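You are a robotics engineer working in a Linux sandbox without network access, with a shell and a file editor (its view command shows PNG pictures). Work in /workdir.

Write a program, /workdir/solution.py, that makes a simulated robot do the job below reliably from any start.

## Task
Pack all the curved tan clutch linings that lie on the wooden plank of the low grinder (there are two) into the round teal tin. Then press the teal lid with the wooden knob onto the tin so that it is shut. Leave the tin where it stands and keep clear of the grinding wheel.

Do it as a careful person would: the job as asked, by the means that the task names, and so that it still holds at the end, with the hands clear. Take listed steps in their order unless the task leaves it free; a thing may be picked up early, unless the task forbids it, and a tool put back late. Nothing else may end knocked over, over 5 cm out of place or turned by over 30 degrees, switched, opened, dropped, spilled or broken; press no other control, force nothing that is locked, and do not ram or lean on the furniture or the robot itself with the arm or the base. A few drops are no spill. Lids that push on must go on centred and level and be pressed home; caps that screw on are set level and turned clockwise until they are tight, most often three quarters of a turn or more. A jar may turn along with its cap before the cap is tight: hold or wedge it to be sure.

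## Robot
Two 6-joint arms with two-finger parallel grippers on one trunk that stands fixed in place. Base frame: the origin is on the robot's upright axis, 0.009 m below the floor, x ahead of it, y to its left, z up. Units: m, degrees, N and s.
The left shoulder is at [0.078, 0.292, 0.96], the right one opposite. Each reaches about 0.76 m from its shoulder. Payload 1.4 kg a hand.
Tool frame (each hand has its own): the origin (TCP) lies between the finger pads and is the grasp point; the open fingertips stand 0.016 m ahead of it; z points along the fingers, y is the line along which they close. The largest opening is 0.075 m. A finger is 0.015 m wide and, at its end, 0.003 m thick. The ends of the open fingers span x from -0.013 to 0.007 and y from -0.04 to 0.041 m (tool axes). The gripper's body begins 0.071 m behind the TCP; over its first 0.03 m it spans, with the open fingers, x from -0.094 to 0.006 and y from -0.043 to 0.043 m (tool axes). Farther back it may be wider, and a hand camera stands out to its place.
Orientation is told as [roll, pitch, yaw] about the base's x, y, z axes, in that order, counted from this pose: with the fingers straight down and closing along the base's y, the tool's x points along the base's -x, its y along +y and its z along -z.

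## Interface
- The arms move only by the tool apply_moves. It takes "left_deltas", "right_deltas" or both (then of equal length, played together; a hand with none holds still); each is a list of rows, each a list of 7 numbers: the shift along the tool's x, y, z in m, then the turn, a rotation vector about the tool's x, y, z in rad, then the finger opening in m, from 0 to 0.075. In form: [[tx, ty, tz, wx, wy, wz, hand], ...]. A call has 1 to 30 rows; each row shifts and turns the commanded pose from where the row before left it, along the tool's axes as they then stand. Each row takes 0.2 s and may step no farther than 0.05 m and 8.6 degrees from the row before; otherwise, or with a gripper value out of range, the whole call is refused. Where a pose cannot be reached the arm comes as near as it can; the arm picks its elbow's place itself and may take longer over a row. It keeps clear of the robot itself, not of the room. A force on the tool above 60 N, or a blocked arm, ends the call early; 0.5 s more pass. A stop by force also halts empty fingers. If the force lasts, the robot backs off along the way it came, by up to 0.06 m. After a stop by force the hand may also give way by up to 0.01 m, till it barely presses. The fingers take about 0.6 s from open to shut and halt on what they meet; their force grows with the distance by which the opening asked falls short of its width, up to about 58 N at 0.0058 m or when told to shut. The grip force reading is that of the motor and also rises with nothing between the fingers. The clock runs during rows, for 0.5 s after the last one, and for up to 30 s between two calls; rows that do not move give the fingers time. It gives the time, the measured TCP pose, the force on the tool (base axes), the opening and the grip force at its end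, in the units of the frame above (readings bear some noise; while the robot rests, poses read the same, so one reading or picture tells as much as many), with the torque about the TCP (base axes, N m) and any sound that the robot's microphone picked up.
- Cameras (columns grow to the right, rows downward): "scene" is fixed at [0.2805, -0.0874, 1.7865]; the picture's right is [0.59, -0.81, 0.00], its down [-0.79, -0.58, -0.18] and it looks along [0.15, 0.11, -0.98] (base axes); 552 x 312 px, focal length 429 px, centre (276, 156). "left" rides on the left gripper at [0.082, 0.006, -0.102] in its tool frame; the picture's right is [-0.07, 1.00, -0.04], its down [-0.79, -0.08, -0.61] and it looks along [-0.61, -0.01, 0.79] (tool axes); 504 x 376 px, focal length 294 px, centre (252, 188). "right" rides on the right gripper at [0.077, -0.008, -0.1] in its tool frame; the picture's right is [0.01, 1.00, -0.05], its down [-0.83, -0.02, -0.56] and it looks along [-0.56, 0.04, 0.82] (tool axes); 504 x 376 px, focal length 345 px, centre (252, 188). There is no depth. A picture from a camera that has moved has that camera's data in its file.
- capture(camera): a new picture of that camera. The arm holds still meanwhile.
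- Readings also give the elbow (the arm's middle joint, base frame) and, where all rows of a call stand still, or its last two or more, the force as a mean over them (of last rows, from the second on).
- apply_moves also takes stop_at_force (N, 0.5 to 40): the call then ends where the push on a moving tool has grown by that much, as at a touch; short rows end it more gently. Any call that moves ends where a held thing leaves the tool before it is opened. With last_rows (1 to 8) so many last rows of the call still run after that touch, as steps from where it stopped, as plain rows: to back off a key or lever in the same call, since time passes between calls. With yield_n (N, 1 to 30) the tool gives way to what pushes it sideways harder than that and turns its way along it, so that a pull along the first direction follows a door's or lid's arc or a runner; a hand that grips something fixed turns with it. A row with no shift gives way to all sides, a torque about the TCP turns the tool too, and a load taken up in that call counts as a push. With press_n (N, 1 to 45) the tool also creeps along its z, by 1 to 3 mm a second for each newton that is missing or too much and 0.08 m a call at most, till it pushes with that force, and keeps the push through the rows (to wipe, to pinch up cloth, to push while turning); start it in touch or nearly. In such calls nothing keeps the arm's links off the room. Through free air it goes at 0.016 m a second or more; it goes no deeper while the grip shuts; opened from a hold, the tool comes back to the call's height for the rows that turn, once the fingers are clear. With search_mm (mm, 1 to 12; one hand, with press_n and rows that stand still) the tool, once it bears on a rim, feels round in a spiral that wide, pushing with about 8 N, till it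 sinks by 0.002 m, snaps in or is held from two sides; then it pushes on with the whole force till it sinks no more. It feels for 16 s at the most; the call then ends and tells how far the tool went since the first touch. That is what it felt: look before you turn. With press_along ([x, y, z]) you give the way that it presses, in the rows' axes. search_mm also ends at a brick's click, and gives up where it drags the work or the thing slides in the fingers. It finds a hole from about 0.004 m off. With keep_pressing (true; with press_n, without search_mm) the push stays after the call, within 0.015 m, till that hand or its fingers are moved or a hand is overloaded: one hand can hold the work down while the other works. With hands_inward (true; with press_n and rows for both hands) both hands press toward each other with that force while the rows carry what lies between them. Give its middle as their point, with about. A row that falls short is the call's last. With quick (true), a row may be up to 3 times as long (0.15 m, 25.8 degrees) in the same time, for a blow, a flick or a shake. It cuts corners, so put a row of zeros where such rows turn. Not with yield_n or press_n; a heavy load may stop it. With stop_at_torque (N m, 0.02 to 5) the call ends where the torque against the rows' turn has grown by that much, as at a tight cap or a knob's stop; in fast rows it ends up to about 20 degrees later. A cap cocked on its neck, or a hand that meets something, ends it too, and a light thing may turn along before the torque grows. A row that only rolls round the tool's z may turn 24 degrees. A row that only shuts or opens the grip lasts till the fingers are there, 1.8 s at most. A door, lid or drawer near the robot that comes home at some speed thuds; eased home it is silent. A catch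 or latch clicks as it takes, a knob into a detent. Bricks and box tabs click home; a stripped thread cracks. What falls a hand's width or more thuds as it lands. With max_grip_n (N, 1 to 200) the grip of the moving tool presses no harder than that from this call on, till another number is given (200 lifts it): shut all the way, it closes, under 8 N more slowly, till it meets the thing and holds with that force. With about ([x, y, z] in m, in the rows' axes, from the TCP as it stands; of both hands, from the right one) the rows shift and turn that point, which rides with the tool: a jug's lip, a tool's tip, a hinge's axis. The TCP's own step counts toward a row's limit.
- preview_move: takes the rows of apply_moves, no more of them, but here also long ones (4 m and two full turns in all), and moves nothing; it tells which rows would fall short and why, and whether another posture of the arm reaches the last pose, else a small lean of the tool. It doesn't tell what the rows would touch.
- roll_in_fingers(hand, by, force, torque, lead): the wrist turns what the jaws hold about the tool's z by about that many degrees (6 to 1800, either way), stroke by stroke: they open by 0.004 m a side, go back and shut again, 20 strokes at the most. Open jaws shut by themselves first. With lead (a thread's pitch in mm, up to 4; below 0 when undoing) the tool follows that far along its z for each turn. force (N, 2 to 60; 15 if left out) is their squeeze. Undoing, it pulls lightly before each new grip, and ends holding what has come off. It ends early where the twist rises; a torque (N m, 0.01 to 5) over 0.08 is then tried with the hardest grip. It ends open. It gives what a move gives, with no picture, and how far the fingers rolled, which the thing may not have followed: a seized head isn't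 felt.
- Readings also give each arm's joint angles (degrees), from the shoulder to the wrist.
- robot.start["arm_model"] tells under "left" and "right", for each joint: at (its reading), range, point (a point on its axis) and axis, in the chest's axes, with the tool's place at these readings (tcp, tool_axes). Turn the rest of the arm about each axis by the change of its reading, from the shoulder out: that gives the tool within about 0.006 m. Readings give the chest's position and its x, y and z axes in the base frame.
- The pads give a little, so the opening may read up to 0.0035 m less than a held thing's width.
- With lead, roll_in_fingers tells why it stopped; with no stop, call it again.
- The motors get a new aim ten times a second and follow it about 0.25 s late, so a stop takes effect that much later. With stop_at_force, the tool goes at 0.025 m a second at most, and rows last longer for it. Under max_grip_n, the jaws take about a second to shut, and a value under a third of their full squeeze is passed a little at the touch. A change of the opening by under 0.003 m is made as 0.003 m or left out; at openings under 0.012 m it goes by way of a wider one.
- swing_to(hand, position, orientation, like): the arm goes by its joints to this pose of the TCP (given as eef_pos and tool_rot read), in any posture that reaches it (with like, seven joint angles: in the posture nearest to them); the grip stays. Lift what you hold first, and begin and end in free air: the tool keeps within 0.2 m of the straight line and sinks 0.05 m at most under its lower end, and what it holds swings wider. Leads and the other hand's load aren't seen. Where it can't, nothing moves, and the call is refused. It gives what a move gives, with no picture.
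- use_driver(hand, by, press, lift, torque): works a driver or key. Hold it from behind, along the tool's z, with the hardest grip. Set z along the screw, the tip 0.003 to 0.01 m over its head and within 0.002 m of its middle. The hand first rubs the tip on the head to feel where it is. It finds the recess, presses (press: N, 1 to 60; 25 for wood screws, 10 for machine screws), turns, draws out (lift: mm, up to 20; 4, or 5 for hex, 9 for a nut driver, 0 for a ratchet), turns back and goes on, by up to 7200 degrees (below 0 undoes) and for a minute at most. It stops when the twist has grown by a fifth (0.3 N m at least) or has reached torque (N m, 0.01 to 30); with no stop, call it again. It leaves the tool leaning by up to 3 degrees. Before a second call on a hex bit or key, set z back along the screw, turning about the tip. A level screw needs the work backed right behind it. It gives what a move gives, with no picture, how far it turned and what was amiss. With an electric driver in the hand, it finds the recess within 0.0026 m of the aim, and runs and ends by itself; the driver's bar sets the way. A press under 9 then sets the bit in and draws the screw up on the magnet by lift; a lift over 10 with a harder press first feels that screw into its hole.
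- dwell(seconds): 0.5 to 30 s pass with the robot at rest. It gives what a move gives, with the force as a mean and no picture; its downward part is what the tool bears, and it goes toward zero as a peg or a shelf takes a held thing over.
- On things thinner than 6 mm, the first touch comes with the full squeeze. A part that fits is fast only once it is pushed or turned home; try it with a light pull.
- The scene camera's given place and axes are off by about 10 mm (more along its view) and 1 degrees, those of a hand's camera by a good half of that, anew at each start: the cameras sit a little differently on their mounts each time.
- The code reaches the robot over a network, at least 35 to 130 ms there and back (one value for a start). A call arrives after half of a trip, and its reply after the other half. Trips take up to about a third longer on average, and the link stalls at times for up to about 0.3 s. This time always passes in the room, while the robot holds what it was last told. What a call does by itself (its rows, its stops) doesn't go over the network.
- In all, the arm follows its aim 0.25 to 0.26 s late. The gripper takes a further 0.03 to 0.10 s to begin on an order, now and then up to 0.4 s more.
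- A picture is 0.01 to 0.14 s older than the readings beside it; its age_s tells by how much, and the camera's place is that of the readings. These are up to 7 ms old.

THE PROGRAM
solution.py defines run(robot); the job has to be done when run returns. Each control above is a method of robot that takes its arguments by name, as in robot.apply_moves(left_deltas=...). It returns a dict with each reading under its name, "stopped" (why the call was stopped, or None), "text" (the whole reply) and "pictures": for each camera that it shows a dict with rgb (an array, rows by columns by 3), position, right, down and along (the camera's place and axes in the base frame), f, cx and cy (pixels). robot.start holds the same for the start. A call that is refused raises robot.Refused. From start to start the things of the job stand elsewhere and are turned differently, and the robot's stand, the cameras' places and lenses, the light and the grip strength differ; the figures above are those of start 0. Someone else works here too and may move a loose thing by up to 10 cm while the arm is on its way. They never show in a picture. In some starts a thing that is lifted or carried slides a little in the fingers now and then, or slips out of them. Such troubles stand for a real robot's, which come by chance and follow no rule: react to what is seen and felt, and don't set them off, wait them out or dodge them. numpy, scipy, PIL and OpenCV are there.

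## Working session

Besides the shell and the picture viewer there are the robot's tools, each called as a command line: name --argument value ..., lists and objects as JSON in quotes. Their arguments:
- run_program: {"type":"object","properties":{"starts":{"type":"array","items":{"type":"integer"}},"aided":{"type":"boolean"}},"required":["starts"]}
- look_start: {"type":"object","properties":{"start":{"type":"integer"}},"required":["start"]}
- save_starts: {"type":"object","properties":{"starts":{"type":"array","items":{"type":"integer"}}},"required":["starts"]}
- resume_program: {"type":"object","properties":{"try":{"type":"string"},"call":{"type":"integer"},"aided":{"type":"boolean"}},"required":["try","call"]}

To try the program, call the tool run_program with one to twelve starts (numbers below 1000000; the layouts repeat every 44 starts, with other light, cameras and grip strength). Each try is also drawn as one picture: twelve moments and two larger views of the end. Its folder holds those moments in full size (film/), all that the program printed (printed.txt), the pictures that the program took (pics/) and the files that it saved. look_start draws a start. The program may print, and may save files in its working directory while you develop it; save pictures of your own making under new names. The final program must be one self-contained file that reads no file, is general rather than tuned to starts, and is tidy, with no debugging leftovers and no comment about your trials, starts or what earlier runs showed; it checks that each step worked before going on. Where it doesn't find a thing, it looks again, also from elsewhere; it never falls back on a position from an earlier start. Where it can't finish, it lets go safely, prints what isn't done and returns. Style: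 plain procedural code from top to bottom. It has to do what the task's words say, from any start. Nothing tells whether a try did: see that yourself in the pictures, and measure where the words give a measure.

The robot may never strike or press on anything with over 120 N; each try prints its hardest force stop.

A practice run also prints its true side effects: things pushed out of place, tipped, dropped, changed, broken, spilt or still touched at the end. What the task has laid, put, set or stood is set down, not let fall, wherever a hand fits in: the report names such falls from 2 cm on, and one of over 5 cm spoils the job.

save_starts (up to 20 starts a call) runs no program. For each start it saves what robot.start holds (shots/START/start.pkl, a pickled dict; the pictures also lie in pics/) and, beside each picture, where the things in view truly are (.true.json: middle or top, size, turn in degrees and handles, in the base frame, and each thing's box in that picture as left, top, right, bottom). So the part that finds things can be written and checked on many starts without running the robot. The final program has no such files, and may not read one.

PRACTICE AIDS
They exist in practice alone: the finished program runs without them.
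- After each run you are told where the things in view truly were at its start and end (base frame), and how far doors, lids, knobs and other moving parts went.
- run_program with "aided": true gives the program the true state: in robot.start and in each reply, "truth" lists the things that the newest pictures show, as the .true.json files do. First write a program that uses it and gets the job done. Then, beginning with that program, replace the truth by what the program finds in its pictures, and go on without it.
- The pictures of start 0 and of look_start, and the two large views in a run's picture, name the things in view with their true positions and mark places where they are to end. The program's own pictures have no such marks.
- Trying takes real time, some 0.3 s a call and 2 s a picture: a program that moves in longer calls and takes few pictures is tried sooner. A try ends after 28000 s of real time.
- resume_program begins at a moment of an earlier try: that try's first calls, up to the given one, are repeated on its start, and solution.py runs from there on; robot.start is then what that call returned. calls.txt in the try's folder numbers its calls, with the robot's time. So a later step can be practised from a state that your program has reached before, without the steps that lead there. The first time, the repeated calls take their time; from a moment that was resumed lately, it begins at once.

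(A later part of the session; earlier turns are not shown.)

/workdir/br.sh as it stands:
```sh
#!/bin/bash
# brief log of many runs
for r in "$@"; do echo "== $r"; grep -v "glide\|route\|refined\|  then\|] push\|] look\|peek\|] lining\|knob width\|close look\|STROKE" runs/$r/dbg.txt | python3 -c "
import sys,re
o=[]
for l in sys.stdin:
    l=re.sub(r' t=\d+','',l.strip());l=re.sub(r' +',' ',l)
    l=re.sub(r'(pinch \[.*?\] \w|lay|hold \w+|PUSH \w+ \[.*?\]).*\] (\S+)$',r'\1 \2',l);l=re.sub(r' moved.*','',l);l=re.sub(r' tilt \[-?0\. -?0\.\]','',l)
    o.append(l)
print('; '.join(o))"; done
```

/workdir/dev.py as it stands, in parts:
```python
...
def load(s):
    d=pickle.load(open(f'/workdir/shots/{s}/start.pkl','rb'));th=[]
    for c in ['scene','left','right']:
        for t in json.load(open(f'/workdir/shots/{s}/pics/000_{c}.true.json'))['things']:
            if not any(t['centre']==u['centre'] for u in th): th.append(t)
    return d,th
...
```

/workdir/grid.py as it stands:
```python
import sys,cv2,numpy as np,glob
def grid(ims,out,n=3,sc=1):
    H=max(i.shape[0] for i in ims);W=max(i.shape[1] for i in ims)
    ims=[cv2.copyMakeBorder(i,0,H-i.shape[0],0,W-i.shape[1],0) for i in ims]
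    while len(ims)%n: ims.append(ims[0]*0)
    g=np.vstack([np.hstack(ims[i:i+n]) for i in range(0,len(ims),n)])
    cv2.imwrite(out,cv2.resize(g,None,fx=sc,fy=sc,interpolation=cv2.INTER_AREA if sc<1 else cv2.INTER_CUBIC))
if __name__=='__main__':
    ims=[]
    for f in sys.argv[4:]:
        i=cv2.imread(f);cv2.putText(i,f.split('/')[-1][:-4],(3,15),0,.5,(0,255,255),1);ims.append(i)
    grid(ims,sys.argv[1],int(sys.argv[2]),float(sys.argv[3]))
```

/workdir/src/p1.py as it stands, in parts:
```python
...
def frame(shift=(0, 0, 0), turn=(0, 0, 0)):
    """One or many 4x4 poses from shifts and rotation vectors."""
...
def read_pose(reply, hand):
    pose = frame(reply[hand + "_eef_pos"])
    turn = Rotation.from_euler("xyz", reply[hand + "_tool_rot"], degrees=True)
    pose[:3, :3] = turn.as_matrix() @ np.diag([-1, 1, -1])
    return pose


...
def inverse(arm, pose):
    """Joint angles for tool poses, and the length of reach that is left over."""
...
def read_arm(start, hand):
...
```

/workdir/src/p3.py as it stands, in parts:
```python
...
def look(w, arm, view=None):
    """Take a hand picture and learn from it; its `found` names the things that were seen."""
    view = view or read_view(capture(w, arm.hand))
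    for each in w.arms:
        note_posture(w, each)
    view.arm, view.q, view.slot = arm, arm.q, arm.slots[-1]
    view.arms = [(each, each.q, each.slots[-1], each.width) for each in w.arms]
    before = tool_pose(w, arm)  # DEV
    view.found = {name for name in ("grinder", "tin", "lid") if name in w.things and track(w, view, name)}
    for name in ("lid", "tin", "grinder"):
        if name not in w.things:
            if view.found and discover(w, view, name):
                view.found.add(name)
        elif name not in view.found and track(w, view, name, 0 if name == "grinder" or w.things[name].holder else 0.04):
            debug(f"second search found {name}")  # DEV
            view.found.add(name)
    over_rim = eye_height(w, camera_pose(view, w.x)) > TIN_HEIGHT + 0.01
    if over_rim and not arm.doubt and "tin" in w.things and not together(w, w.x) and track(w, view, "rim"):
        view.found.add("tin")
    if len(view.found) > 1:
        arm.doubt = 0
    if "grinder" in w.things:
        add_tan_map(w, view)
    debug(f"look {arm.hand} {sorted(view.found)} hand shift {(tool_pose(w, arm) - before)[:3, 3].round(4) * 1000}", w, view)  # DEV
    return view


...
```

run_program --starts '[8806,8850,8804,8845,8883,8861,8823,8809,8810,8836,8818,8820]'

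```text
start 8806: the program ran to its end; ended at 183 s after 98 calls; force stops 0; side effects: none; picture: runs/041_start8806/film.png
truly, at the start (base frame, m): clutch lining middle [0.571, -0.055, 0.559], turned 28.0 degrees; packing tin middle [0.54, 0.037, 0.577], turned -83.0 degrees; clutch lining middle [0.48, -0.023, 0.559], turned -74.0 degrees; lid middle [0.645, 0.089, 0.574], turned -83.0 degrees; low grinder wheel middle [0.728, -0.219, 0.677], turned to -0.0 degrees (shut 0.0, open 360.0)
truly, at the end (base frame, m): packing tin middle [0.538, 0.037, 0.577], turned -84.0 degrees; fan rotor middle [0.253, -0.479, 0.538], turned to 0.0 degrees (shut 0.0, open 360.0); lid middle [0.538, 0.037, 0.61], turned -83.0 degrees
truly, parts that move: low grinder wheel turns from 0 (shut) to 360 (open) degrees: -0 at the start, -0 to -0 on the way, -0 at the end; fan rotor turns from 0 (shut) to 360 (open) degrees: 0 at the start, 0 to 0 on the way, 0 at the end; low grinder switch turns from -12 (shut) to 12 (open) degrees: -12 at the start, -12 to -12 on the way, -12 at the end
Both linings are in the tin and its lid is pressed home.

start 8850: the program ran to its end; ended at 186 s after 101 calls; force stops 0; side effects: none; picture: runs/041_start8850/film.png
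truly, at the start (base frame, m): clutch lining middle [0.571, -0.055, 0.559], turned 28.0 degrees; packing tin middle [0.54, 0.037, 0.577], turned -83.0 degrees; clutch lining middle [0.48, -0.023, 0.559], turned -74.0 degrees; low grinder wheel middle [0.728, -0.219, 0.677], turned to -0.0 degrees (shut 0.0, open 360.0); lid middle [0.645, 0.089, 0.574], turned -83.0 degrees
truly, at the end (base frame, m): packing tin middle [0.54, 0.037, 0.577], turned -83.0 degrees; fan rotor middle [0.253, -0.479, 0.538], turned to 0.0 degrees (shut 0.0, open 360.0); lid middle [0.54, 0.037, 0.61], turned -83.0 degrees
truly, parts that move: low grinder wheel turns from 0 (shut) to 360 (open) degrees: -0 at the start, -0 to -0 on the way, -0 at the end; fan rotor turns from 0 (shut) to 360 (open) degrees: 0 at the start, 0 to 0 on the way, 0 at the end; low grinder switch turns from -12 (shut) to 12 (open) degrees: -12 at the start, -12 to -12 on the way, -12 at the end
Both linings are in the tin and its lid is pressed home.

start 8804: the program ran to its end; ended at 203 s after 110 calls; force stops 0; side effects: none; picture: runs/041_start8804/film.png
truly, at the start (base frame, m): clutch lining middle [0.535, -0.154, 0.554], turned 105.0 degrees; packing tin middle [0.558, -0.04, 0.573], turned -96.0 degrees; clutch lining middle [0.48, -0.071, 0.554], turned -86.0 degrees; low grinder wheel middle [0.685, -0.331, 0.673], turned to -0.0 degrees (shut 0.0, open 360.0); low grinder switch middle [0.637, -0.367, 0.585], turned to -12.0 degrees (shut -12.0, open 12.0); lid middle [0.671, -0.012, 0.57], turned -96.0 degrees
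truly, at the end (base frame, m): packing tin middle [0.56, -0.042, 0.573], turned -96.0 degrees; low grinder wheel middle [0.685, -0.331, 0.673], turned to -0.0 degrees (shut 0.0, open 360.0); low grinder switch middle [0.637, -0.367, 0.585], turned to -12.0 degrees (shut -12.0, open 12.0); lid middle [0.56, -0.042, 0.606], turned -103.0 degrees
truly, parts that move: low grinder wheel turns from 0 (shut) to 360 (open) degrees: -0 at the start, -0 to -0 on the way, -0 at the end; low grinder switch turns from -12 (shut) to 12 (open) degrees: -12 at the start, -12 to -12 on the way, -12 at the end
Both linings are in the tin and its lid is pressed home.

start 8845: the program ran to its end; ended at 188 s after 98 calls; force stops 0; side effects: none; picture: runs/041_start8845/film.png
truly, at the start (base frame, m): clutch lining middle [0.512, -0.124, 0.565], turned -15.0 degrees; packing tin middle [0.516, -0.014, 0.583], turned -94.0 degrees; clutch lining middle [0.449, -0.065, 0.565], turned -82.0 degrees; low grinder wheel middle [0.653, -0.3, 0.683], turned to -0.0 degrees (shut 0.0, open 360.0); lid middle [0.628, 0.018, 0.58], turned -94.0 degrees; low grinder switch middle [0.607, -0.338, 0.595], turned to -12.0 degrees (shut -12.0, open 12.0)
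truly, at the end (base frame, m): packing tin middle [0.516, -0.015, 0.583], turned -94.0 degrees; low grinder wheel middle [0.653, -0.3, 0.683], turned to -0.0 degrees (shut 0.0, open 360.0); low grinder switch middle [0.607, -0.338, 0.595], turned to -12.0 degrees (shut -12.0, open 12.0); lid middle [0.516, -0.015, 0.616], turned -94.0 degrees; fan rotor middle [0.139, -0.469, 0.543], turned to 0.0 degrees (shut 0.0, open 360.0)
truly, parts that move: low grinder wheel turns from 0 (shut) to 360 (open) degrees: -0 at the start, -0 to -0 on the way, -0 at the end; low grinder switch turns from -12 (shut) to 12 (open) degrees: -12 at the start, -12 to -12 on the way, -12 at the end; fan rotor turns from 0 (shut) to 360 (open) degrees: 0 at the start, 0 to 0 on the way, 0 at the end
Both linings are in the tin and its lid is pressed home.

start 8883: the program ran to its end; ended at 177 s after 98 calls; force stops 0; side effects: none; picture: runs/041_start8883/film.png
truly, at the start (base frame, m): clutch lining middle [0.48, -0.143, 0.564], turned 97.0 degrees; packing tin middle [0.483, -0.037, 0.582], turned -91.0 degrees; clutch lining middle [0.419, -0.096, 0.564], turned -82.0 degrees; low grinder wheel middle [0.634, -0.316, 0.682], turned to -0.0 degrees (shut 0.0, open 360.0); low grinder switch middle [0.589, -0.356, 0.594], turned to -12.0 degrees (shut -12.0, open 12.0); lid middle [0.593, 0.001, 0.579], turned -91.0 degrees
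truly, at the end (base frame, m): packing tin middle [0.482, -0.038, 0.582], turned -90.0 degrees; low grinder wheel middle [0.634, -0.316, 0.682], turned to -0.0 degrees (shut 0.0, open 360.0); low grinder switch middle [0.589, -0.356, 0.594], turned to -12.0 degrees (shut -12.0, open 12.0); lid middle [0.482, -0.038, 0.615], turned -91.0 degrees
truly, parts that move: low grinder wheel turns from 0 (shut) to 360 (open) degrees: -0 at the start, -0 to -0 on the way, -0 at the end; low grinder switch turns from -12 (shut) to 12 (open) degrees: -12 at the start, -12 to -12 on the way, -12 at the end
Both linings are in the tin and its lid is pressed home.

start 8861: the program ran to its end; ended at 434 s after 282 calls; force stops 0; side effects: none; picture: runs/041_start8861/film.png
truly, at the start (base frame, m): clutch lining middle [0.542, -0.133, 0.549], turned -84.0 degrees; packing tin middle [0.553, -0.027, 0.567], turned -91.0 degrees; clutch lining middle [0.481, -0.069, 0.549], turned -84.0 degrees; low grinder wheel middle [0.703, -0.306, 0.667], turned to -0.0 degrees (shut 0.0, open 360.0); lid middle [0.664, 0.011, 0.564], turned -91.0 degrees; low grinder switch middle [0.658, -0.346, 0.58], turned to -12.0 degrees (shut -12.0, open 12.0)
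truly, at the end (base frame, m): packing tin middle [0.589, -0.051, 0.567], turned -87.0 degrees; low grinder wheel middle [0.703, -0.306, 0.667], turned to -0.0 degrees (shut 0.0, open 360.0); low grinder switch middle [0.658, -0.346, 0.58], turned to -12.0 degrees (shut -12.0, open 12.0); lid middle [0.589, -0.051, 0.6], turned -93.0 degrees
truly, parts that move: low grinder wheel turns from 0 (shut) to 360 (open) degrees: -0 at the start, -0 to -0 on the way, -0 at the end; low grinder switch turns from -12 (shut) to 12 (open) degrees: -12 at the start, -12 to -12 on the way, -12 at the end; fan rotor turns from 0 (shut) to 360 (open) degrees: 0 at the start, 0 to 0 on the way, 0 at the end
Both linings are in the tin and its lid is pressed home.

start 8823: the program ran to its end; ended at 249 s after 134 calls; force stops 0; side effects: none; picture: runs/041_start8823/film.png
truly, at the start (base frame, m): clutch lining middle [0.503, -0.111, 0.557], turned -46.0 degrees; packing tin middle [0.49, -0.018, 0.576], turned -92.0 degrees; clutch lining middle [0.426, -0.071, 0.557], turned -82.0 degrees; low grinder wheel middle [0.638, -0.299, 0.676], turned to -0.0 degrees (shut 0.0, open 360.0); low grinder switch middle [0.592, -0.338, 0.588], turned to -12.0 degrees (shut -12.0, open 12.0); lid middle [0.601, 0.019, 0.573], turned -92.0 degrees
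truly, at the end (base frame, m): packing tin middle [0.489, -0.018, 0.576], turned -92.0 degrees; low grinder wheel middle [0.638, -0.299, 0.676], turned to -0.0 degrees (shut 0.0, open 360.0); low grinder switch middle [0.592, -0.338, 0.588], turned to -12.0 degrees (shut -12.0, open 12.0); lid middle [0.489, -0.018, 0.609], turned -88.0 degrees
truly, parts that move: low grinder wheel turns from 0 (shut) to 360 (open) degrees: -0 at the start, -0 to -0 on the way, -0 at the end; low grinder switch turns from -12 (shut) to 12 (open) degrees: -12 at the start, -12 to -12 on the way, -12 at the end; fan rotor turns from 0 (shut) to 360 (open) degrees: 0 at the start, 0 to 0 on the way, 0 at the end
Both linings are in the tin and its lid is pressed home.

start 8809: the program ran to its end; ended at 272 s after 138 calls; force stops 0; side effects: none; picture: runs/041_start8809/film.png
truly, at the start (base frame, m): clutch lining middle [0.585, -0.033, 0.551], turned -87.0 degrees; packing tin middle [0.562, 0.062, 0.569], turned -88.0 degrees; clutch lining middle [0.504, 0.005, 0.551], turned -75.0 degrees; low grinder wheel middle [0.729, -0.207, 0.67], turned to -0.0 degrees (shut 0.0, open 360.0); low grinder switch middle [0.686, -0.25, 0.582], turned to -12.0 degrees (shut -12.0, open 12.0); lid middle [0.67, 0.107, 0.566], turned -88.0 degrees
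truly, at the end (base frame, m): packing tin middle [0.56, 0.064, 0.569], turned -88.0 degrees; fan rotor middle [0.235, -0.429, 0.53], turned to 0.0 degrees (shut 0.0, open 360.0); lid middle [0.56, 0.064, 0.602], turned -88.0 degrees
truly, parts that move: low grinder wheel turns from 0 (shut) to 360 (open) degrees: -0 at the start, -0 to -0 on the way, -0 at the end; low grinder switch turns from -12 (shut) to 12 (open) degrees: -12 at the start, -12 to -12 on the way, -12 at the end; fan rotor turns from 0 (shut) to 360 (open) degrees: 0 at the start, 0 to 0 on the way, 0 at the end
Both linings are in the tin and its lid is pressed home.

start 8810: the program ran to its end; ended at 333 s after 147 calls; force stops 0; side effects: plank lining on the floor; plank lining on the floor; plank lining was dropped, not set down; plank lining was dropped, not set down; picture: runs/041_start8810/film.png
truly, at the start (base frame, m): clutch lining middle [0.518, -0.16, 0.551], turned 89.0 degrees; packing tin middle [0.536, -0.047, 0.569], turned -97.0 degrees; clutch lining middle [0.472, -0.096, 0.551], turned -76.0 degrees; low grinder wheel middle [0.658, -0.339, 0.669], turned to -0.0 degrees (shut 0.0, open 360.0); lid middle [0.65, -0.02, 0.566], turned -97.0 degrees
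truly, at the end (base frame, m): 
truly, parts that move: low grinder wheel turns from 0 (shut) to 360 (open) degrees: -0 at the start, -0 to -0 on the way, -0 at the end; low grinder switch turns from -12 (shut) to 12 (open) degrees: -12 at the start, -12 to -12 on the way, -12 at the end
Not done: a lining was not found. 1 of 2 linings are packed and the tin is not shut.

start 8836: the program ran to its end; ended at 208 s after 112 calls; force stops 0; side effects: none; picture: runs/041_start8836/film.png
truly, at the start (base frame, m): clutch lining middle [0.498, -0.057, 0.564], turned 0.0 degrees; packing tin middle [0.471, 0.018, 0.583], turned -93.0 degrees; clutch lining middle [0.404, -0.028, 0.564], turned -79.0 degrees; low grinder wheel middle [0.614, -0.264, 0.683], turned to -0.0 degrees (shut 0.0, open 360.0); low grinder switch middle [0.568, -0.303, 0.595], turned to -12.0 degrees (shut -12.0, open 12.0); lid middle [0.583, 0.053, 0.579], turned -93.0 degrees
truly, at the end (base frame, m): packing tin middle [0.468, 0.017, 0.583], turned -93.0 degrees; low grinder wheel middle [0.614, -0.264, 0.683], turned to -0.0 degrees (shut 0.0, open 360.0); low grinder switch middle [0.568, -0.303, 0.595], turned to -12.0 degrees (shut -12.0, open 12.0); lid middle [0.468, 0.017, 0.616], turned -92.0 degrees
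truly, parts that move: low grinder wheel turns from 0 (shut) to 360 (open) degrees: -0 at the start, -0 to -0 on the way, -0 at the end; low grinder switch turns from -12 (shut) to 12 (open) degrees: -12 at the start, -12 to -12 on the way, -12 at the end
Both linings are in the tin and its lid is pressed home.

start 8818: the program ran to its end; ended at 225 s after 123 calls; force stops 0; side effects: none; picture: runs/041_start8818/film.png
truly, at the start (base frame, m): clutch lining middle [0.541, -0.161, 0.55], turned -92.0 degrees; packing tin middle [0.545, -0.05, 0.569], turned -95.0 degrees; clutch lining middle [0.479, -0.085, 0.55], turned -75.0 degrees; low grinder wheel middle [0.677, -0.338, 0.669], turned to -0.0 degrees (shut 0.0, open 360.0); lid middle [0.657, -0.019, 0.566], turned -95.0 degrees
truly, at the end (base frame, m): packing tin middle [0.546, -0.05, 0.569], turned -95.0 degrees; low grinder wheel middle [0.677, -0.338, 0.669], turned to -0.0 degrees (shut 0.0, open 360.0); low grinder switch middle [0.63, -0.375, 0.581], turned to -12.0 degrees (shut -12.0, open 12.0); lid middle [0.546, -0.05, 0.602], turned -98.0 degrees
truly, parts that move: low grinder wheel turns from 0 (shut) to 360 (open) degrees: -0 at the start, -0 to -0 on the way, -0 at the end; fan rotor turns from 0 (shut) to 360 (open) degrees: 0 at the start, 0 to 0 on the way, 0 at the end; low grinder switch turns from -12 (shut) to 12 (open) degrees: -12 at the start, -12 to -12 on the way, -12 at the end
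Both linings are in the tin and its lid is pressed home.

start 8820: the program ran to its end; ended at 217 s after 119 calls; force stops 0; side effects: none; picture: runs/041_start8820/film.png
truly, at the start (base frame, m): clutch lining middle [0.576, -0.1, 0.564], turned 74.0 degrees; packing tin middle [0.553, 0.002, 0.583], turned -89.0 degrees; clutch lining middle [0.486, -0.033, 0.564], turned -72.0 degrees; lid middle [0.662, 0.044, 0.579], turned -89.0 degrees; low grinder wheel middle [0.716, -0.27, 0.683], turned to -0.0 degrees (shut 0.0, open 360.0)
truly, at the end (base frame, m): packing tin middle [0.551, 0.003, 0.583], turned -89.0 degrees; fan rotor middle [0.218, -0.484, 0.543], turned to 0.0 degrees (shut 0.0, open 360.0); low grinder wheel middle [0.716, -0.27, 0.683], turned to -0.0 degrees (shut 0.0, open 360.0); low grinder switch middle [0.672, -0.312, 0.595], turned to -12.0 degrees (shut -12.0, open 12.0)
truly, parts that move: low grinder wheel turns from 0 (shut) to 360 (open) degrees: -0 at the start, -0 to -0 on the way, -0 at the end; fan rotor turns from 0 (shut) to 360 (open) degrees: 0 at the start, 0 to 0 on the way, 0 at the end; low grinder switch turns from -12 (shut) to 12 (open) degrees: -12 at the start, -12 to -12 on the way, -12 at the end
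Both linings are in the tin and its lid is pressed home.
```

```bash
cd /workdir && ./br.sh 041_start8810 041_start8861
```

```text
== 041_start8810
[7] discover tin 0.46; [7] discover grinder 0.65; [14] pinch [-0.1193 -0.0717 2.9573] r 1.30; [27] width 0.0236; [28] lay -0.55; [28] lay -0.62; [28] lay -0.71; [28] lay -0.68; [31] HEARD thud; [34] FILL 0.25; [39] pinch [-0.0428 -0.0548 2.7045] r -0.14; [50] width 0.0; [56] pinch [-0.0192 -0.0442 3.0312] r -0.25; [56] PUSH right [-0.0319 -0.0682 3.0312] 0.68; [59] second search found lid; [72] pinch [-0.0268 -0.0646 3.0304] r 0.67; [82] width 0.0192; [83] lay 0.12; [86] lay 0.16; [88] lay 0.19; [90] lay 0.18; [99] FILL 0.28; [103] pinch [-0.0261 -0.0729 0.4187] r 0.80; [116] width 0.0192; [117] lay 0.03; [120] lay 0.11; [122] lay 0.12; [124] lay 0.11; [130] HEARD thud, thud; [133] FILL 0.25; [147] end real 517 s
== 041_start8861
[7] discover tin 0.61; [7] discover grinder 0.92; [14] pinch [-0.1398 -0.0738 2.7045] r 0.85; [25] width 0.0195; [26] lay 1.45; [35] CLING 0.20; [38] FILL 0.23; [43] pinch [-0.0527 -0.0542 2.7138] r 0.23; [53] width 0.0205; [54] lay 1.29; [56] second search found grinder; [61] CLING 0.27; [65] FILL 0.31; [65] fit [112.7 35.1 -50. ]; [65] hold left 0.83; [100] fit [111.6 39.6 -47.6] tilt [-1.8 0.4]; [100] fit [111.6 39.6 -47.6] tilt [-1.8 0.4]; [100] hold left 1.06; [117] fit [ 8.5 7.3 41.1] tilt [-6.4 6.3]; [120] fit [ 1.1 3.6 21.1] tilt [-5.4 3.5]; [123] fit [-7.2 -2.7 18.1] tilt [-5. 2.7]; [129] fit [-6.1 0. 15.5] tilt [-4.8 3.3]; [132] fit [11.1 -7.2 1.1] tilt [-1.1 0.6]; [135] fit [ 6.1 -4.6 19.8] tilt [-0.9 0.2]; [141] fit [-0.7 2.5 18.6] tilt [-5.3 5.4]; [144] fit [-3.5 5.2 15. ] tilt [-5. 2.8]; [147] fit [11.3 -7.3 1.1] tilt [-1.3 0.5]; [150] fit [ 8. -6.6 22.6] tilt [-1.2 0.6]; [154] fit [-5.7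 2.4 14.9] tilt [-5. 3.8]; [157] fit [11.4 -6.1 0.9] tilt [-1.2 0.4]; [166] fit [115.4 40.2 -48.6] tilt [-0.1 -1.2]; [166] fit [115.4 40.2 -48.6] tilt [-0.1 -1.2]; [166] hold left 0.92; [183] fit [ 8.5 0.8 38.8] tilt [-7.4 13.8]; [195] fit [-6.9 7.2 20.8] tilt [-9.4 -0.1]; [198] fit [-4.3 2. 15.6] tilt [-4.7 3.3]; [201] fit [ 3.4 -0.5 -4.1] tilt [-3. 0.9]; [204] fit [-1.2 0.5 16.7] tilt [-0.6 0.8]; [208] fit [-6.1 3.7 13.5] tilt [-4.8 3.9]; [211] fit [ 2.2 -1.6 -3.7] tilt [-6.6 3.6]; [213] second search found lid; [217] fit [ 2. -0.4 17.3] tilt [-1.8 0.7]; [220] fit [-5.8 5.2 13.8] tilt [-4.4 3.1]; [223] second search found tin; [226] fit [0.7 6.8 8.3] tilt [-3.3 2.1]; [230] fit [-6.7 7.3 10.4] tilt [-4.1 3.7]; [236] fit [ 1. -2.7 -4. ] tilt [-8.5 6.1]; [250] fit [ 87.4 65.4 -41.7] tilt [-12.8 10. ]; [250] fit [ 87.4 65.4 -41.7] tilt [-12.8 10. ]; [250] hold left 1.11; [264] fit [-3.4 5.6 23.2] tilt [-2.4 0.8]; [270] fit [-5.9 3.3 13.9] tilt [-4.6 3.6]; [273] fit [ 0.5 -0.3 -8.7] tilt [-1.2 1.3]; [274] HEARD snap; [274] press 5; [281] fit [ 0.1 0.5 -13.3] tilt [-1. -0.8]; [282] end real 727 s
```

```bash
cd /workdir && sed -n 1,46p runs/041_start8810/dbg.txt | grep -v route | sed "s/hand shift//; s/'//g; s/  */ /g; s/grinder/gr/g" | cut -c1-150; R=runs/041_start8810; python3 grid.py g.png 3 0.95 $(ls $R/v*.jpg | head -9)
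```

```text
[7 t=8] discover tin 0.46
[7 t=8] discover gr 0.65
[7 t=8] look left [gr, lid, tin] [-3.9 -3.3 -5.5] lid:1.00/66/0.19 tin:0.66/40/0.41 gr:0.76/40/0.16
[9 t=11] look left [gr, lid, tin] [ 0.8 -1.3 0.6] gr:0.76/40/0.20 tin:0.40/40/0.31 lid:0.76/25/0.16
[12 t=20] look right [gr, tin] [ 2.7 -8.5 -1.9] gr:1.00/40/0.19 tin:0.65/42/0.34
[14 t=22] look right [gr, lid, tin] [1.4 2.6 1.4] gr:0.90/30/0.22 tin:0.33/35/0.27 lid:0.72/25/0.02
[14 t=22] lining [-0.1193 -0.0717 2.9573] 0.76
[14 t=22] lining [-0.0423 -0.0557 2.7314] 0.75
[14 t=22] pinch [-0.1193 -0.0717 2.9573] right 0.046 [3.1351 0.1999 0.0089 0.0003 0.0002] 1.30
[17 t=32] look right [] [0. 0. 0.]
[17 t=32] close look 0.63 of 0.71 off 5.5 odd 0.7
[19 t=34] look right [] [0. 0. 0.]
[19 t=34] close look 0.70 of 0.79 off 1.5 odd 0.3
[21 t=36] look right [] [0. 0. 0.]
[21 t=36] close look 0.70 of 0.79 off 1.7 odd 0.4
[21 t=36] glide [ 3.7 -2.3 -12.6] 1.2
[22 t=37] glide [ 3.6 2.7 -4.4] 1.4
[23 t=38] glide [ 3.6 3.7 -2.4] 1.4
[24 t=39] glide [ 4.4 2.7 -2.5] 1.4
[26 t=40] peek
[26 t=40] look right [] [0. 0. 0.]
[27 t=46] width 0.0236
[28 t=46] peek
[28 t=46] look right [] [0. 0. 0.]
[28 t=46] lay [ 0.5181 1.039 -0.0148 -0.0007 -0.0008 0.048 ] -0.55
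[28 t=46] lay [ 0.3338 0.9317 0.0078 -0.0013 -0.0008 0.0476] -0.62
[28 t=46] lay [ 0.5233 0.9232 -0.0402 -0.0021 0.0001 0.0469] -0.71
[28 t=46] lay [ 0.498 1.001 -0.0192 -0.0014 -0.0004 0.0463] -0.68
[31 t=61] HEARD thud
[34 t=67] look right [tin] [-1. 2.1 -4.1] tin:0.58/39/0.68
[34 t=67] FILL 0.25
[37 t=77] look right [gr, tin] [ 0.3 -1.8 -0.6] gr:0.96/23/0.16 tin:0.63/41/0.42
```

View /workdir/g.png

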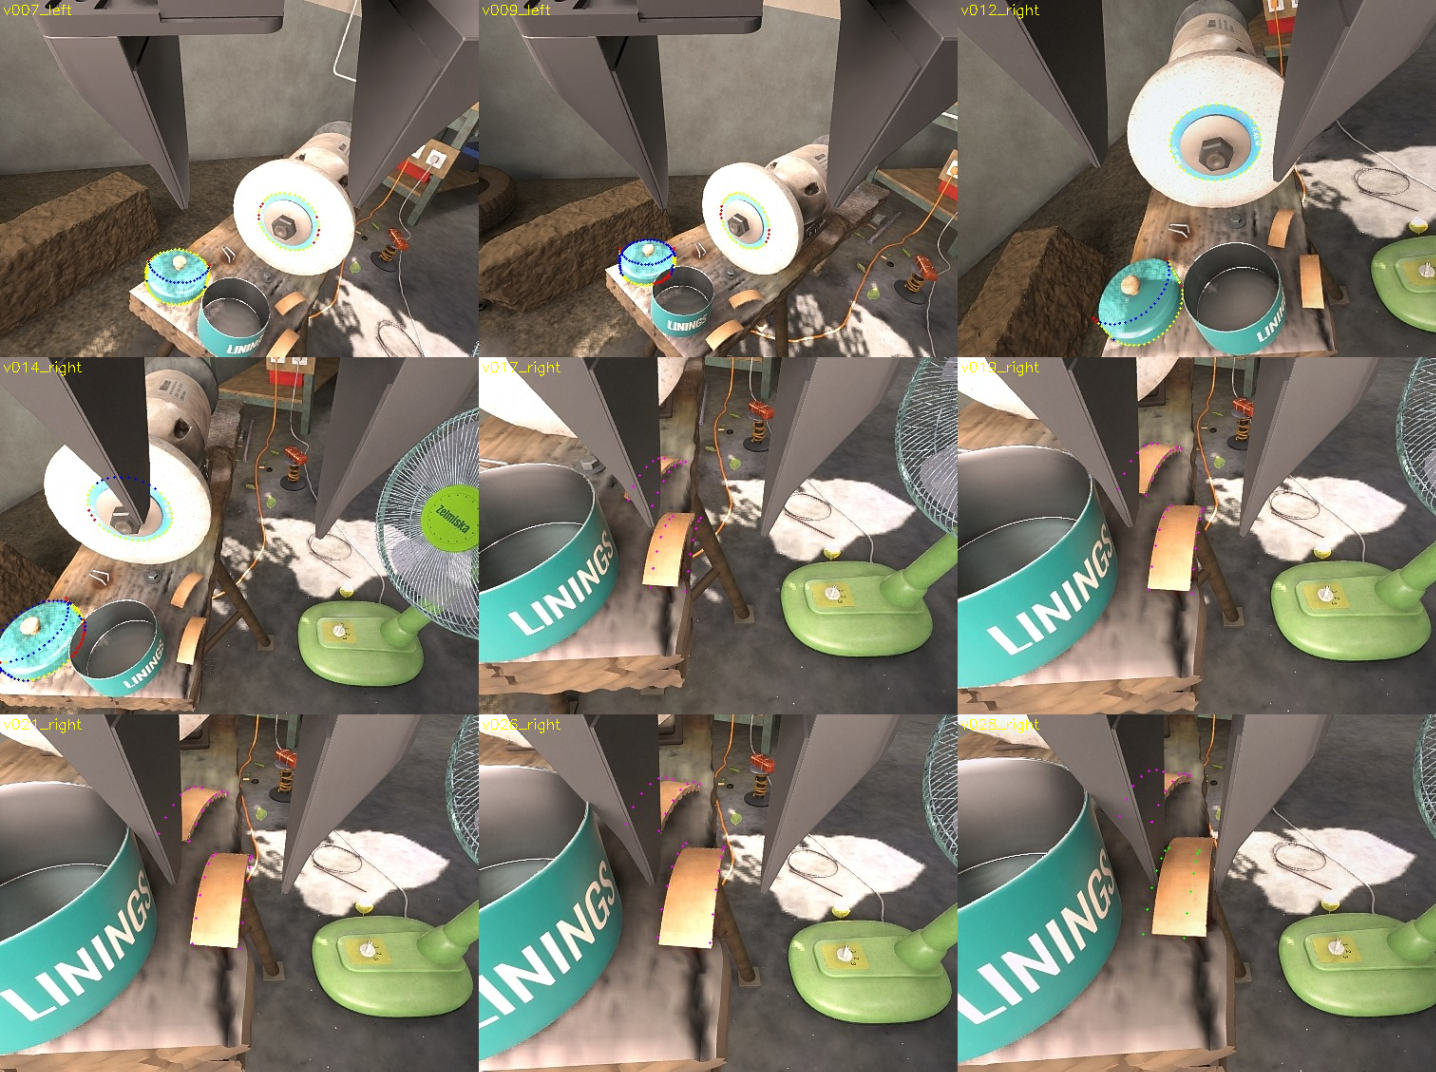

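```bash
cd /workdir && R=runs/041_start8861; awk -F'[][ ]' '$2>=66 && $2<=135' $R/dbg.txt | grep -v "route\|glide" | sed "s/hand shift//; s/'//g; s/  */ /g; s/grinder/gr/g" | cut -c1-130; ls $R/v*.jpg | awk -F'/v' '{print $2}' | awk -F_ '$1>=78 && $1<=133' | tr '\n' ' '
```

```text
[70 t=134] look left [] [0. 0. 0.]
[72 t=135] look left [lid] [-0.3 -2.6 3.3] lid:0.76/44/0.29
[74 t=137] look left [lid] [-3.2 -3.1 -1.6] lid:0.78/39/0.26
[77 t=140] knob width 0.0205
[81 t=151] look left [lid, tin] [ -6.7 1.6 -27.2] tin:0.70/27/0.31 lid:0.39/44/0.61
[82 t=151] look right [tin] [0.5 2.3 1.6] tin:0.82/51/0.18
[84 t=154] look left [lid, tin] [ 0.4 -0.3 -0.1] tin:0.70/28/0.29 lid:0.40/45/0.72
[85 t=154] look right [tin] [-2.4 4.2 0.2] tin:0.84/58/0.21
[87 t=158] look left [lid, tin] [ 0. -0. -0.] tin:0.67/30/0.22 lid:0.38/50/0.72
[88 t=158] look right [gr, tin] [ 0.2 0.2 -0.1] gr:0.78/40/0.19 tin:0.91/43/0.19
[90 t=162] look left [lid, tin] [ 0. -0. -0.] tin:0.63/30/0.32 lid:0.40/48/0.72
[91 t=162] look right [tin] [-0.8 0.8 0. ] tin:0.88/47/0.20
[100 t=187] look right [lid, tin] [ 1.5 -0.6 2. ] tin:0.90/62/0.20 lid:0.94/34/0.31 rim:0.93/40/0.30
[100 t=187] fit [111.6 39.6 -47.6] tilt [-1.8 0.4]
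[100 t=187] fit [111.6 39.6 -47.6] tilt [-1.8 0.4]
[100 t=187] hold left [-0.6076 1.014 -0.0002 0.0059 -0.0068] 1.06
[104 t=199] look left [] [0. 0. 0.]
[106 t=200] look left [lid] [ 1.2 -2.2 4.5] lid:0.92/43/0.21
[111 t=205] look left [lid] [-1.1 0.5 -2. ] lid:0.63/60/0.51
[112 t=206] knob width 0.0205
[116 t=217] look left [lid] [ 0.2 -0.1 0.2] gr:-0.50/14/14.51 lid:0.54/54/0.49 gr:-0.50/14/20.91
[117 t=217] look right [lid, tin] [ 2.5 -3.7 0.4] tin:0.82/64/0.21 lid:0.26/52/0.99 rim:0.94/40/0.23
[117 t=217] fit [ 8.5 7.3 41.1] tilt [-6.4 6.3]
[119 t=219] look left [lid] [ 0. -0. 0.] lid:0.58/55/0.66
[120 t=219] look right [lid, tin] [-0.1 -0.7 -0.1] tin:0.80/64/0.37 lid:0.50/59/0.55
[120 t=219] fit [ 1.1 3.6 21.1] tilt [-5.4 3.5]
[122 t=220] look left [lid, tin] [ 1.2 -3. 4.2] tin:0.56/32/0.33 lid:0.58/54/0.67
[123 t=220] look right [lid, tin] [ 0.8 -0.3 0.1] tin:0.80/64/0.34 lid:0.63/61/0.44
[123 t=220] fit [-7.2 -2.7 18.1] tilt [-5. 2.7]
[128 t=225] look left [lid, tin] [ 1.4 -1.9 3.5] tin:0.80/32/0.38 lid:0.50/55/0.63
[129 t=225] look right [lid, tin] [ 0.4 0.2 -0. ] tin:0.80/64/0.40 lid:0.68/62/0.38
[129 t=225] fit [-6.1 0. 15.5] tilt [-4.8 3.3]
[129 t=225] STROKE
[131 t=228] look left [gr, lid, tin] [ 0.4 -1.3 2. ] gr:0.84/16/0.22 tin:0.73/33/0.22 lid:0.75/53/0.27
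[132 t=228] look right [lid, tin] [ 0.1 0.4 -0. ] tin:0.76/51/0.23 lid:0.76/53/0.25
[132 t=228] fit [11.1 -7.2 1.1] tilt [-1.1 0.6]
[134 t=229] look left [lid] [-0. 0. -0.] lid:0.55/55/0.55
[135 t=229] look right [lid, tin] [0.1 0.2 0. ] tin:0.82/64/0.23 lid:0.80/57/0.28
[135 t=229] fit [ 6.1 -4.6 19.8] tilt [-0.9 0.2]
081_left.jpg 082_right.jpg 084_left.jpg 085_right.jpg 087_left.jpg 088_right.jpg 090_left.jpg 091_right.jpg 100_right.jpg 104_left.jpg 106_left.jpg 111_left.jpg 116_left.jpg 117_right.jpg 119_left.jpg 120_right.jpg 122_left.jpg 123_right.jpg 128_left.jpg 129_right.jpg 131_left.jpg 132_right.jpg 
```

```bash
cd /workdir && R=runs/041_start8861; python3 grid.py g.png 3 0.95 $R/v074_left.jpg $R/v081_left.jpg $R/v082_right.jpg $R/v117_right.jpg $R/v128_left.jpg $R/v129_right.jpg $R/v131_left.jpg $R/v132_right.jpg $R/v088_right.jpg
```

```text
(no output)
```

View /workdir/g.png

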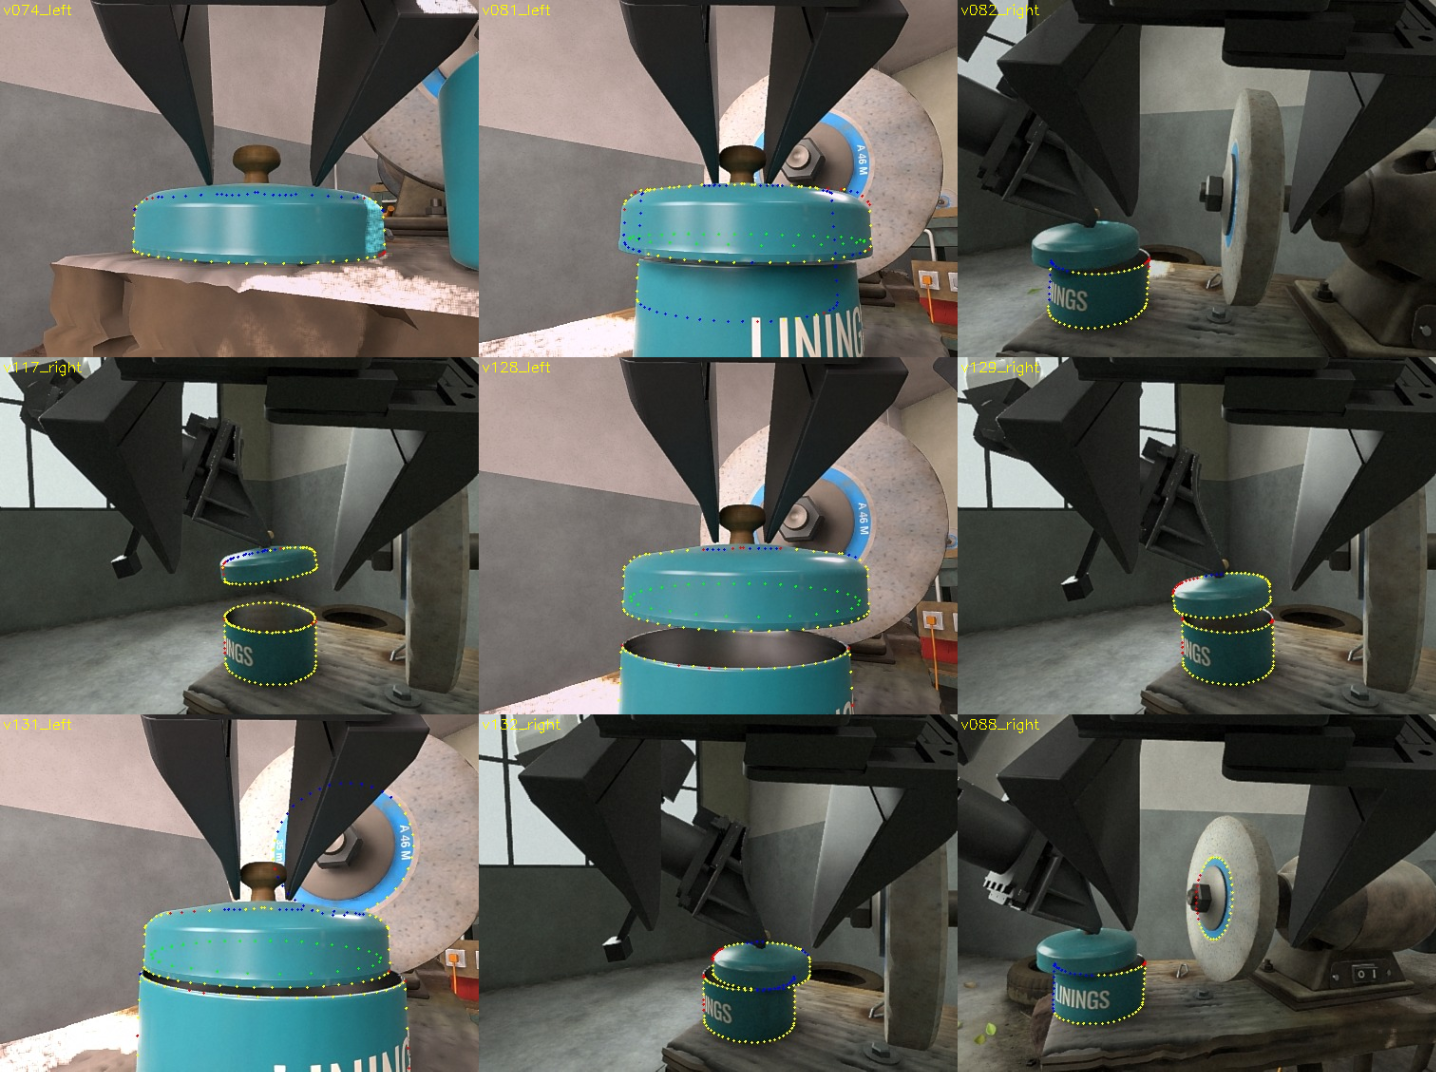

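```bash
cd /workdir && export OMP_NUM_THREADS=1 && cat > t49.py <<'EOF'
from dev import *
L=pickle.load(open('runs/'+sys.argv[1]+'/log.pkl','rb'));h=sys.argv[2];arm=read_arm(L[0][2],h)
np.set_printoptions(precision=1,suppress=True,linewidth=200)
cmd=read_pose(L[0][2],h);prev=cmd
for i,(n,k,r) in enumerate(L):
    if i==0 or h+'_eef_pos' not in r: continue
    c0=cmd
    if n=='apply_moves' and h+'_deltas' in k:
        for row in k[h+'_deltas']: cmd=cmd@frame(row[:3],row[3:6])
    p=read_pose(r,h)
    if n=='swing_to' and k['hand']==h or r.get('stopped') : cmd=p
    if int(sys.argv[3])<=i<=int(sys.argv[4]) and n=='apply_moves' and h+'_deltas' in k:
        q,sp=inverse(arm,p);qc,spc=inverse(arm,cmd)
        print(i,len(k[h+'_deltas']),'cmd',(cmd-c0)[:3,3]*1000,'read',(p-prev)[:3,3]*1000,'pos',p[:3,3]*1000,'q',np.degrees(q),'lead',np.degrees(qc-q),'spare %.0f %.0f'%(sp*1000,spc*1000))
    prev=p
EOF
python3 t49.py 041_start8861 left 76 133
```

```text
76 1 cmd [-5.8 -0.5 -6.4] read [-0.8 -1.  -0.7] pos [659.1  10.1 602.1] q [ 24.1 101.6  46.6 -36.6  82.1  -3.4] lead [ 0.1  0.8  0.4 -0.3  0.1  0. ] spare 21 22
77 2 cmd [ 0. -0.  0.] read [-0.4  0.3 -0.8] pos [658.7  10.4 601.3] q [ 24.  101.6  46.6 -36.6  82.   -3.4] lead [ 0.1  0.8  0.4 -0.3  0.3  0. ] spare 21 22
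78 3 cmd [10.6 -8.1 42.9] read [-4.4 -0.3 13.3] pos [654.3  10.1 614.6] q [ 24.2  97.2  53.3 -38.9  82.   -3.4] lead [ 0.2 -1.4 -0.2 -0.5  0.1  0. ] spare 30 30
79 13 cmd [-129.9  -30.9   38.3] read [-126.8  -30.2   42.3] pos [527.5 -20.1 656.9] q [ 34.6  78.5  98.7 -69.7  90.9   1. ] lead [ 0.3 -0.9 -0.1 -1.5  0.3  0.4] spare 135 135
93 4 cmd [-4.8  3.6 17.6] read [-2.   1.2 22.3] pos [525.2 -19.1 679. ] q [ 34.6  73.7 102.8 -69.1  90.7   1. ] lead [ 0.3 -1.2  0.1 -0.1  0.5  0.2] spare 148 149
94 19 cmd [126.9  36.5 -84.9] read [130.7  33.9 -71.1] pos [655.9  14.8 607.9] q [ 23.8  99.1  51.8 -40.2  82.1  -2.9] lead [ 0.1  0.9 -1.  -0.2 -0.2  0. ] spare 28 27
95 2 cmd [ 0.  0. -0.] read [-0.1  0.1 -0.1] pos [655.8  14.9 607.8] q [ 23.7  99.1  51.9 -40.2  81.9  -2.9] lead [ 0.1  0.9 -1.  -0.1 -0.1  0. ] spare 28 27
96 7 cmd [ 1.9 -3.2 43.2] read [-3.7 -1.  28.5] pos [652.1  13.9 636.3] q [ 23.9  91.6  61.1 -41.9  81.8  -2.8] lead [ 0.1 -0.9 -0.1 -0.1  0.   0. ] spare 43 43
97 25 cmd [-309.9  295.5  237.7] read [-302.4  288.8  248.1] pos [349.7 302.7 884.4] q [ -0.4  12.1 112.6  49.9  90.8   1.7] lead [-0.4 -0.6  0.4  0.2  0.5  0. ] spare 180 182
98 2 cmd [ 0. -0. -0.] read [-0.1  0.2 -0.1] pos [349.6 302.9 884.3] q [ -0.3  12.2 112.6  50.   91.    1.8] lead [-0.4 -0.7  0.5  0.1  0.3 -0.1] spare 180 182
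102 2 cmd [ 0. -0. -0.] read [ 0.  -0.1  0.1] pos [349.6 302.8 884.4] q [ -0.3  12.1 112.6  49.9  91.1   2. ] lead [-0.5 -0.6  0.4  0.2  0.2 -0.3] spare 180 182
103 22 cmd [ 306.9 -296.1 -215.8] read [ 306.6 -289.6 -211. ] pos [656.2  13.2 673.4] q [ 24.2  83.4  64.8 -33.5  83.   -4.3] lead [ 0.3  0.7 -0.4 -0.4 -0.2 -0.2] spare 50 50
105 4 cmd [ -0.9   2.4 -37.6] read [ -0.9   1.1 -36.4] pos [655.3  14.3 637. ] q [ 24.3  90.6  58.5 -34.2  83.8  -4.3] lead [ 0.2  0.9 -0.6 -0.3 -0.2 -0. ] spare 39 38
107 5 cmd [  2.7   6.4 -38.9] read [  6.    2.5 -35.2] pos [661.3  16.8 601.8] q [ 23.8 100.2  45.8 -30.9  83.1  -4.2] lead [-0.   0.5  0.2  0.6 -0.3  0.2] spare 20 20
108 1 cmd [ 2.6 -6.1 11.3] read [-0.2 -2.9  1.4] pos [661.1  13.9 603.2] q [ 24.  100.1  45.3 -29.8  83.   -4.1] lead [ 0.1 -0.9  1.6 -0.5 -0.2  0.2] spare 19 21
109 1 cmd [1.8 0.3 2.4] read [0.7 0.2 1. ] pos [661.8  14.1 604.2] q [ 23.9 100.   45.4 -30.2  82.9  -4.2] lead [ 0.1 -0.9  1.6 -1.  -0.   0.3] spare 20 22
110 1 cmd [ 0.   0.6 -0. ] read [-1.2  0.8 -1.6] pos [660.6  14.9 602.6] q [ 23.9 100.   45.8 -30.5  82.9  -4.2] lead [ 0.1 -1.   1.4 -0.9  0.2  0.3] spare 20 22
112 2 cmd [ 0. -0.  0.] read [0. 0. 0.] pos [660.6  14.9 602.6] q [ 23.9 100.   45.9 -30.5  83.   -4.1] lead [ 0.1 -1.   1.4 -0.9  0.   0.2] spare 20 22
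113 3 cmd [ 3.5 -4.6 29.4] read [-5.5 -0.4 15.4] pos [655.1  14.5 618. ] q [ 24.2  94.8  53.6 -32.8  83.3  -4. ] lead [ 0.1 -1.3 -0.3 -0.6 -0.3  0. ] spare 31 30
114 11 cmd [-121.4  -39.4   77.9] read [-117.4  -39.    79.6] pos [537.7 -24.5 697.6] q [ 34.5  70.2 101.4 -63.   91.5   1.4] lead [ 0.4 -1.3  0.1 -1.2  0.6  0.3] spare 144 144
118 4 cmd [-10.7  -3.5 -38.8] read [ -7.   -7.5 -21. ] pos [530.5 -31.9 676.1] q [ 36.1  73.3  98.7 -61.3  93.6   0.9] lead [ 0.3  0.5 -0.8  0.   0.5 -0.3] spare 135 133
121 2 cmd [-4.1 -1.  -5.3] read [-3.3 -2.  -6.6] pos [527.2 -33.9 669.5] q [ 36.6  74.1  98.1 -61.   94.2   1.4] lead [ 0.   0.3 -0.2 -0.8 -0.   0.1] spare 134 133
124 2 cmd [8.6 4.1 3.1] read [7.9 3.7 3. ] pos [535.1 -30.2 672.5] q [ 35.4  74.6  97.5 -62.2  92.7   1.4] lead [-0.1  0.5 -0.2 -1.2 -0.1  0.3] spare 132 131
125 1 cmd [-7.2  1.7 -6.4] read [-3.2 -0.6 -2.2] pos [531.9 -30.8 670.3] q [ 35.8  74.7  97.8 -62.3  93.    1.5] lead [-0.   0.4  0.4 -0.9 -0.2  0.2] spare 133 134
126 1 cmd [-0.3  3.4 -3.5] read [-1.6  3.1 -3.9] pos [530.3 -27.7 666.4] q [ 35.6  74.9  98.1 -62.   92.9   1.6] lead [-0.1  0.3  0.2 -0.3 -0.2  0.2] spare 133 134
127 1 cmd [ 5.1 -3.6  5.7] read [ 1.2 -0.1  0.2] pos [531.5 -27.8 666.6] q [ 35.5  74.8  97.8 -61.6  92.8   1.6] lead [-0.1  0.2 -0.4 -0.7 -0.1  0.2] spare 133 131
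130 9 cmd [ 19.8  -9.4 -13. ] read [ 20.8  -9.1 -14.7] pos [552.3 -36.9 651.9] q [ 34.9  78.1  87.9 -51.6  92.2   1.6] lead [ 0.  -0.7 -0.2  1.1 -0.2  0. ] spare 104 104
133 4 cmd [-1.6 -1.5 27.4] read [-3.8  1.9 19.3] pos [548.5 -35.  671.2] q [ 34.9  73.6  91.8 -50.4  92.1   1.6] lead [ 0.2 -1.3  0.   0.2 -0.2  0.1] spare 115 115
```

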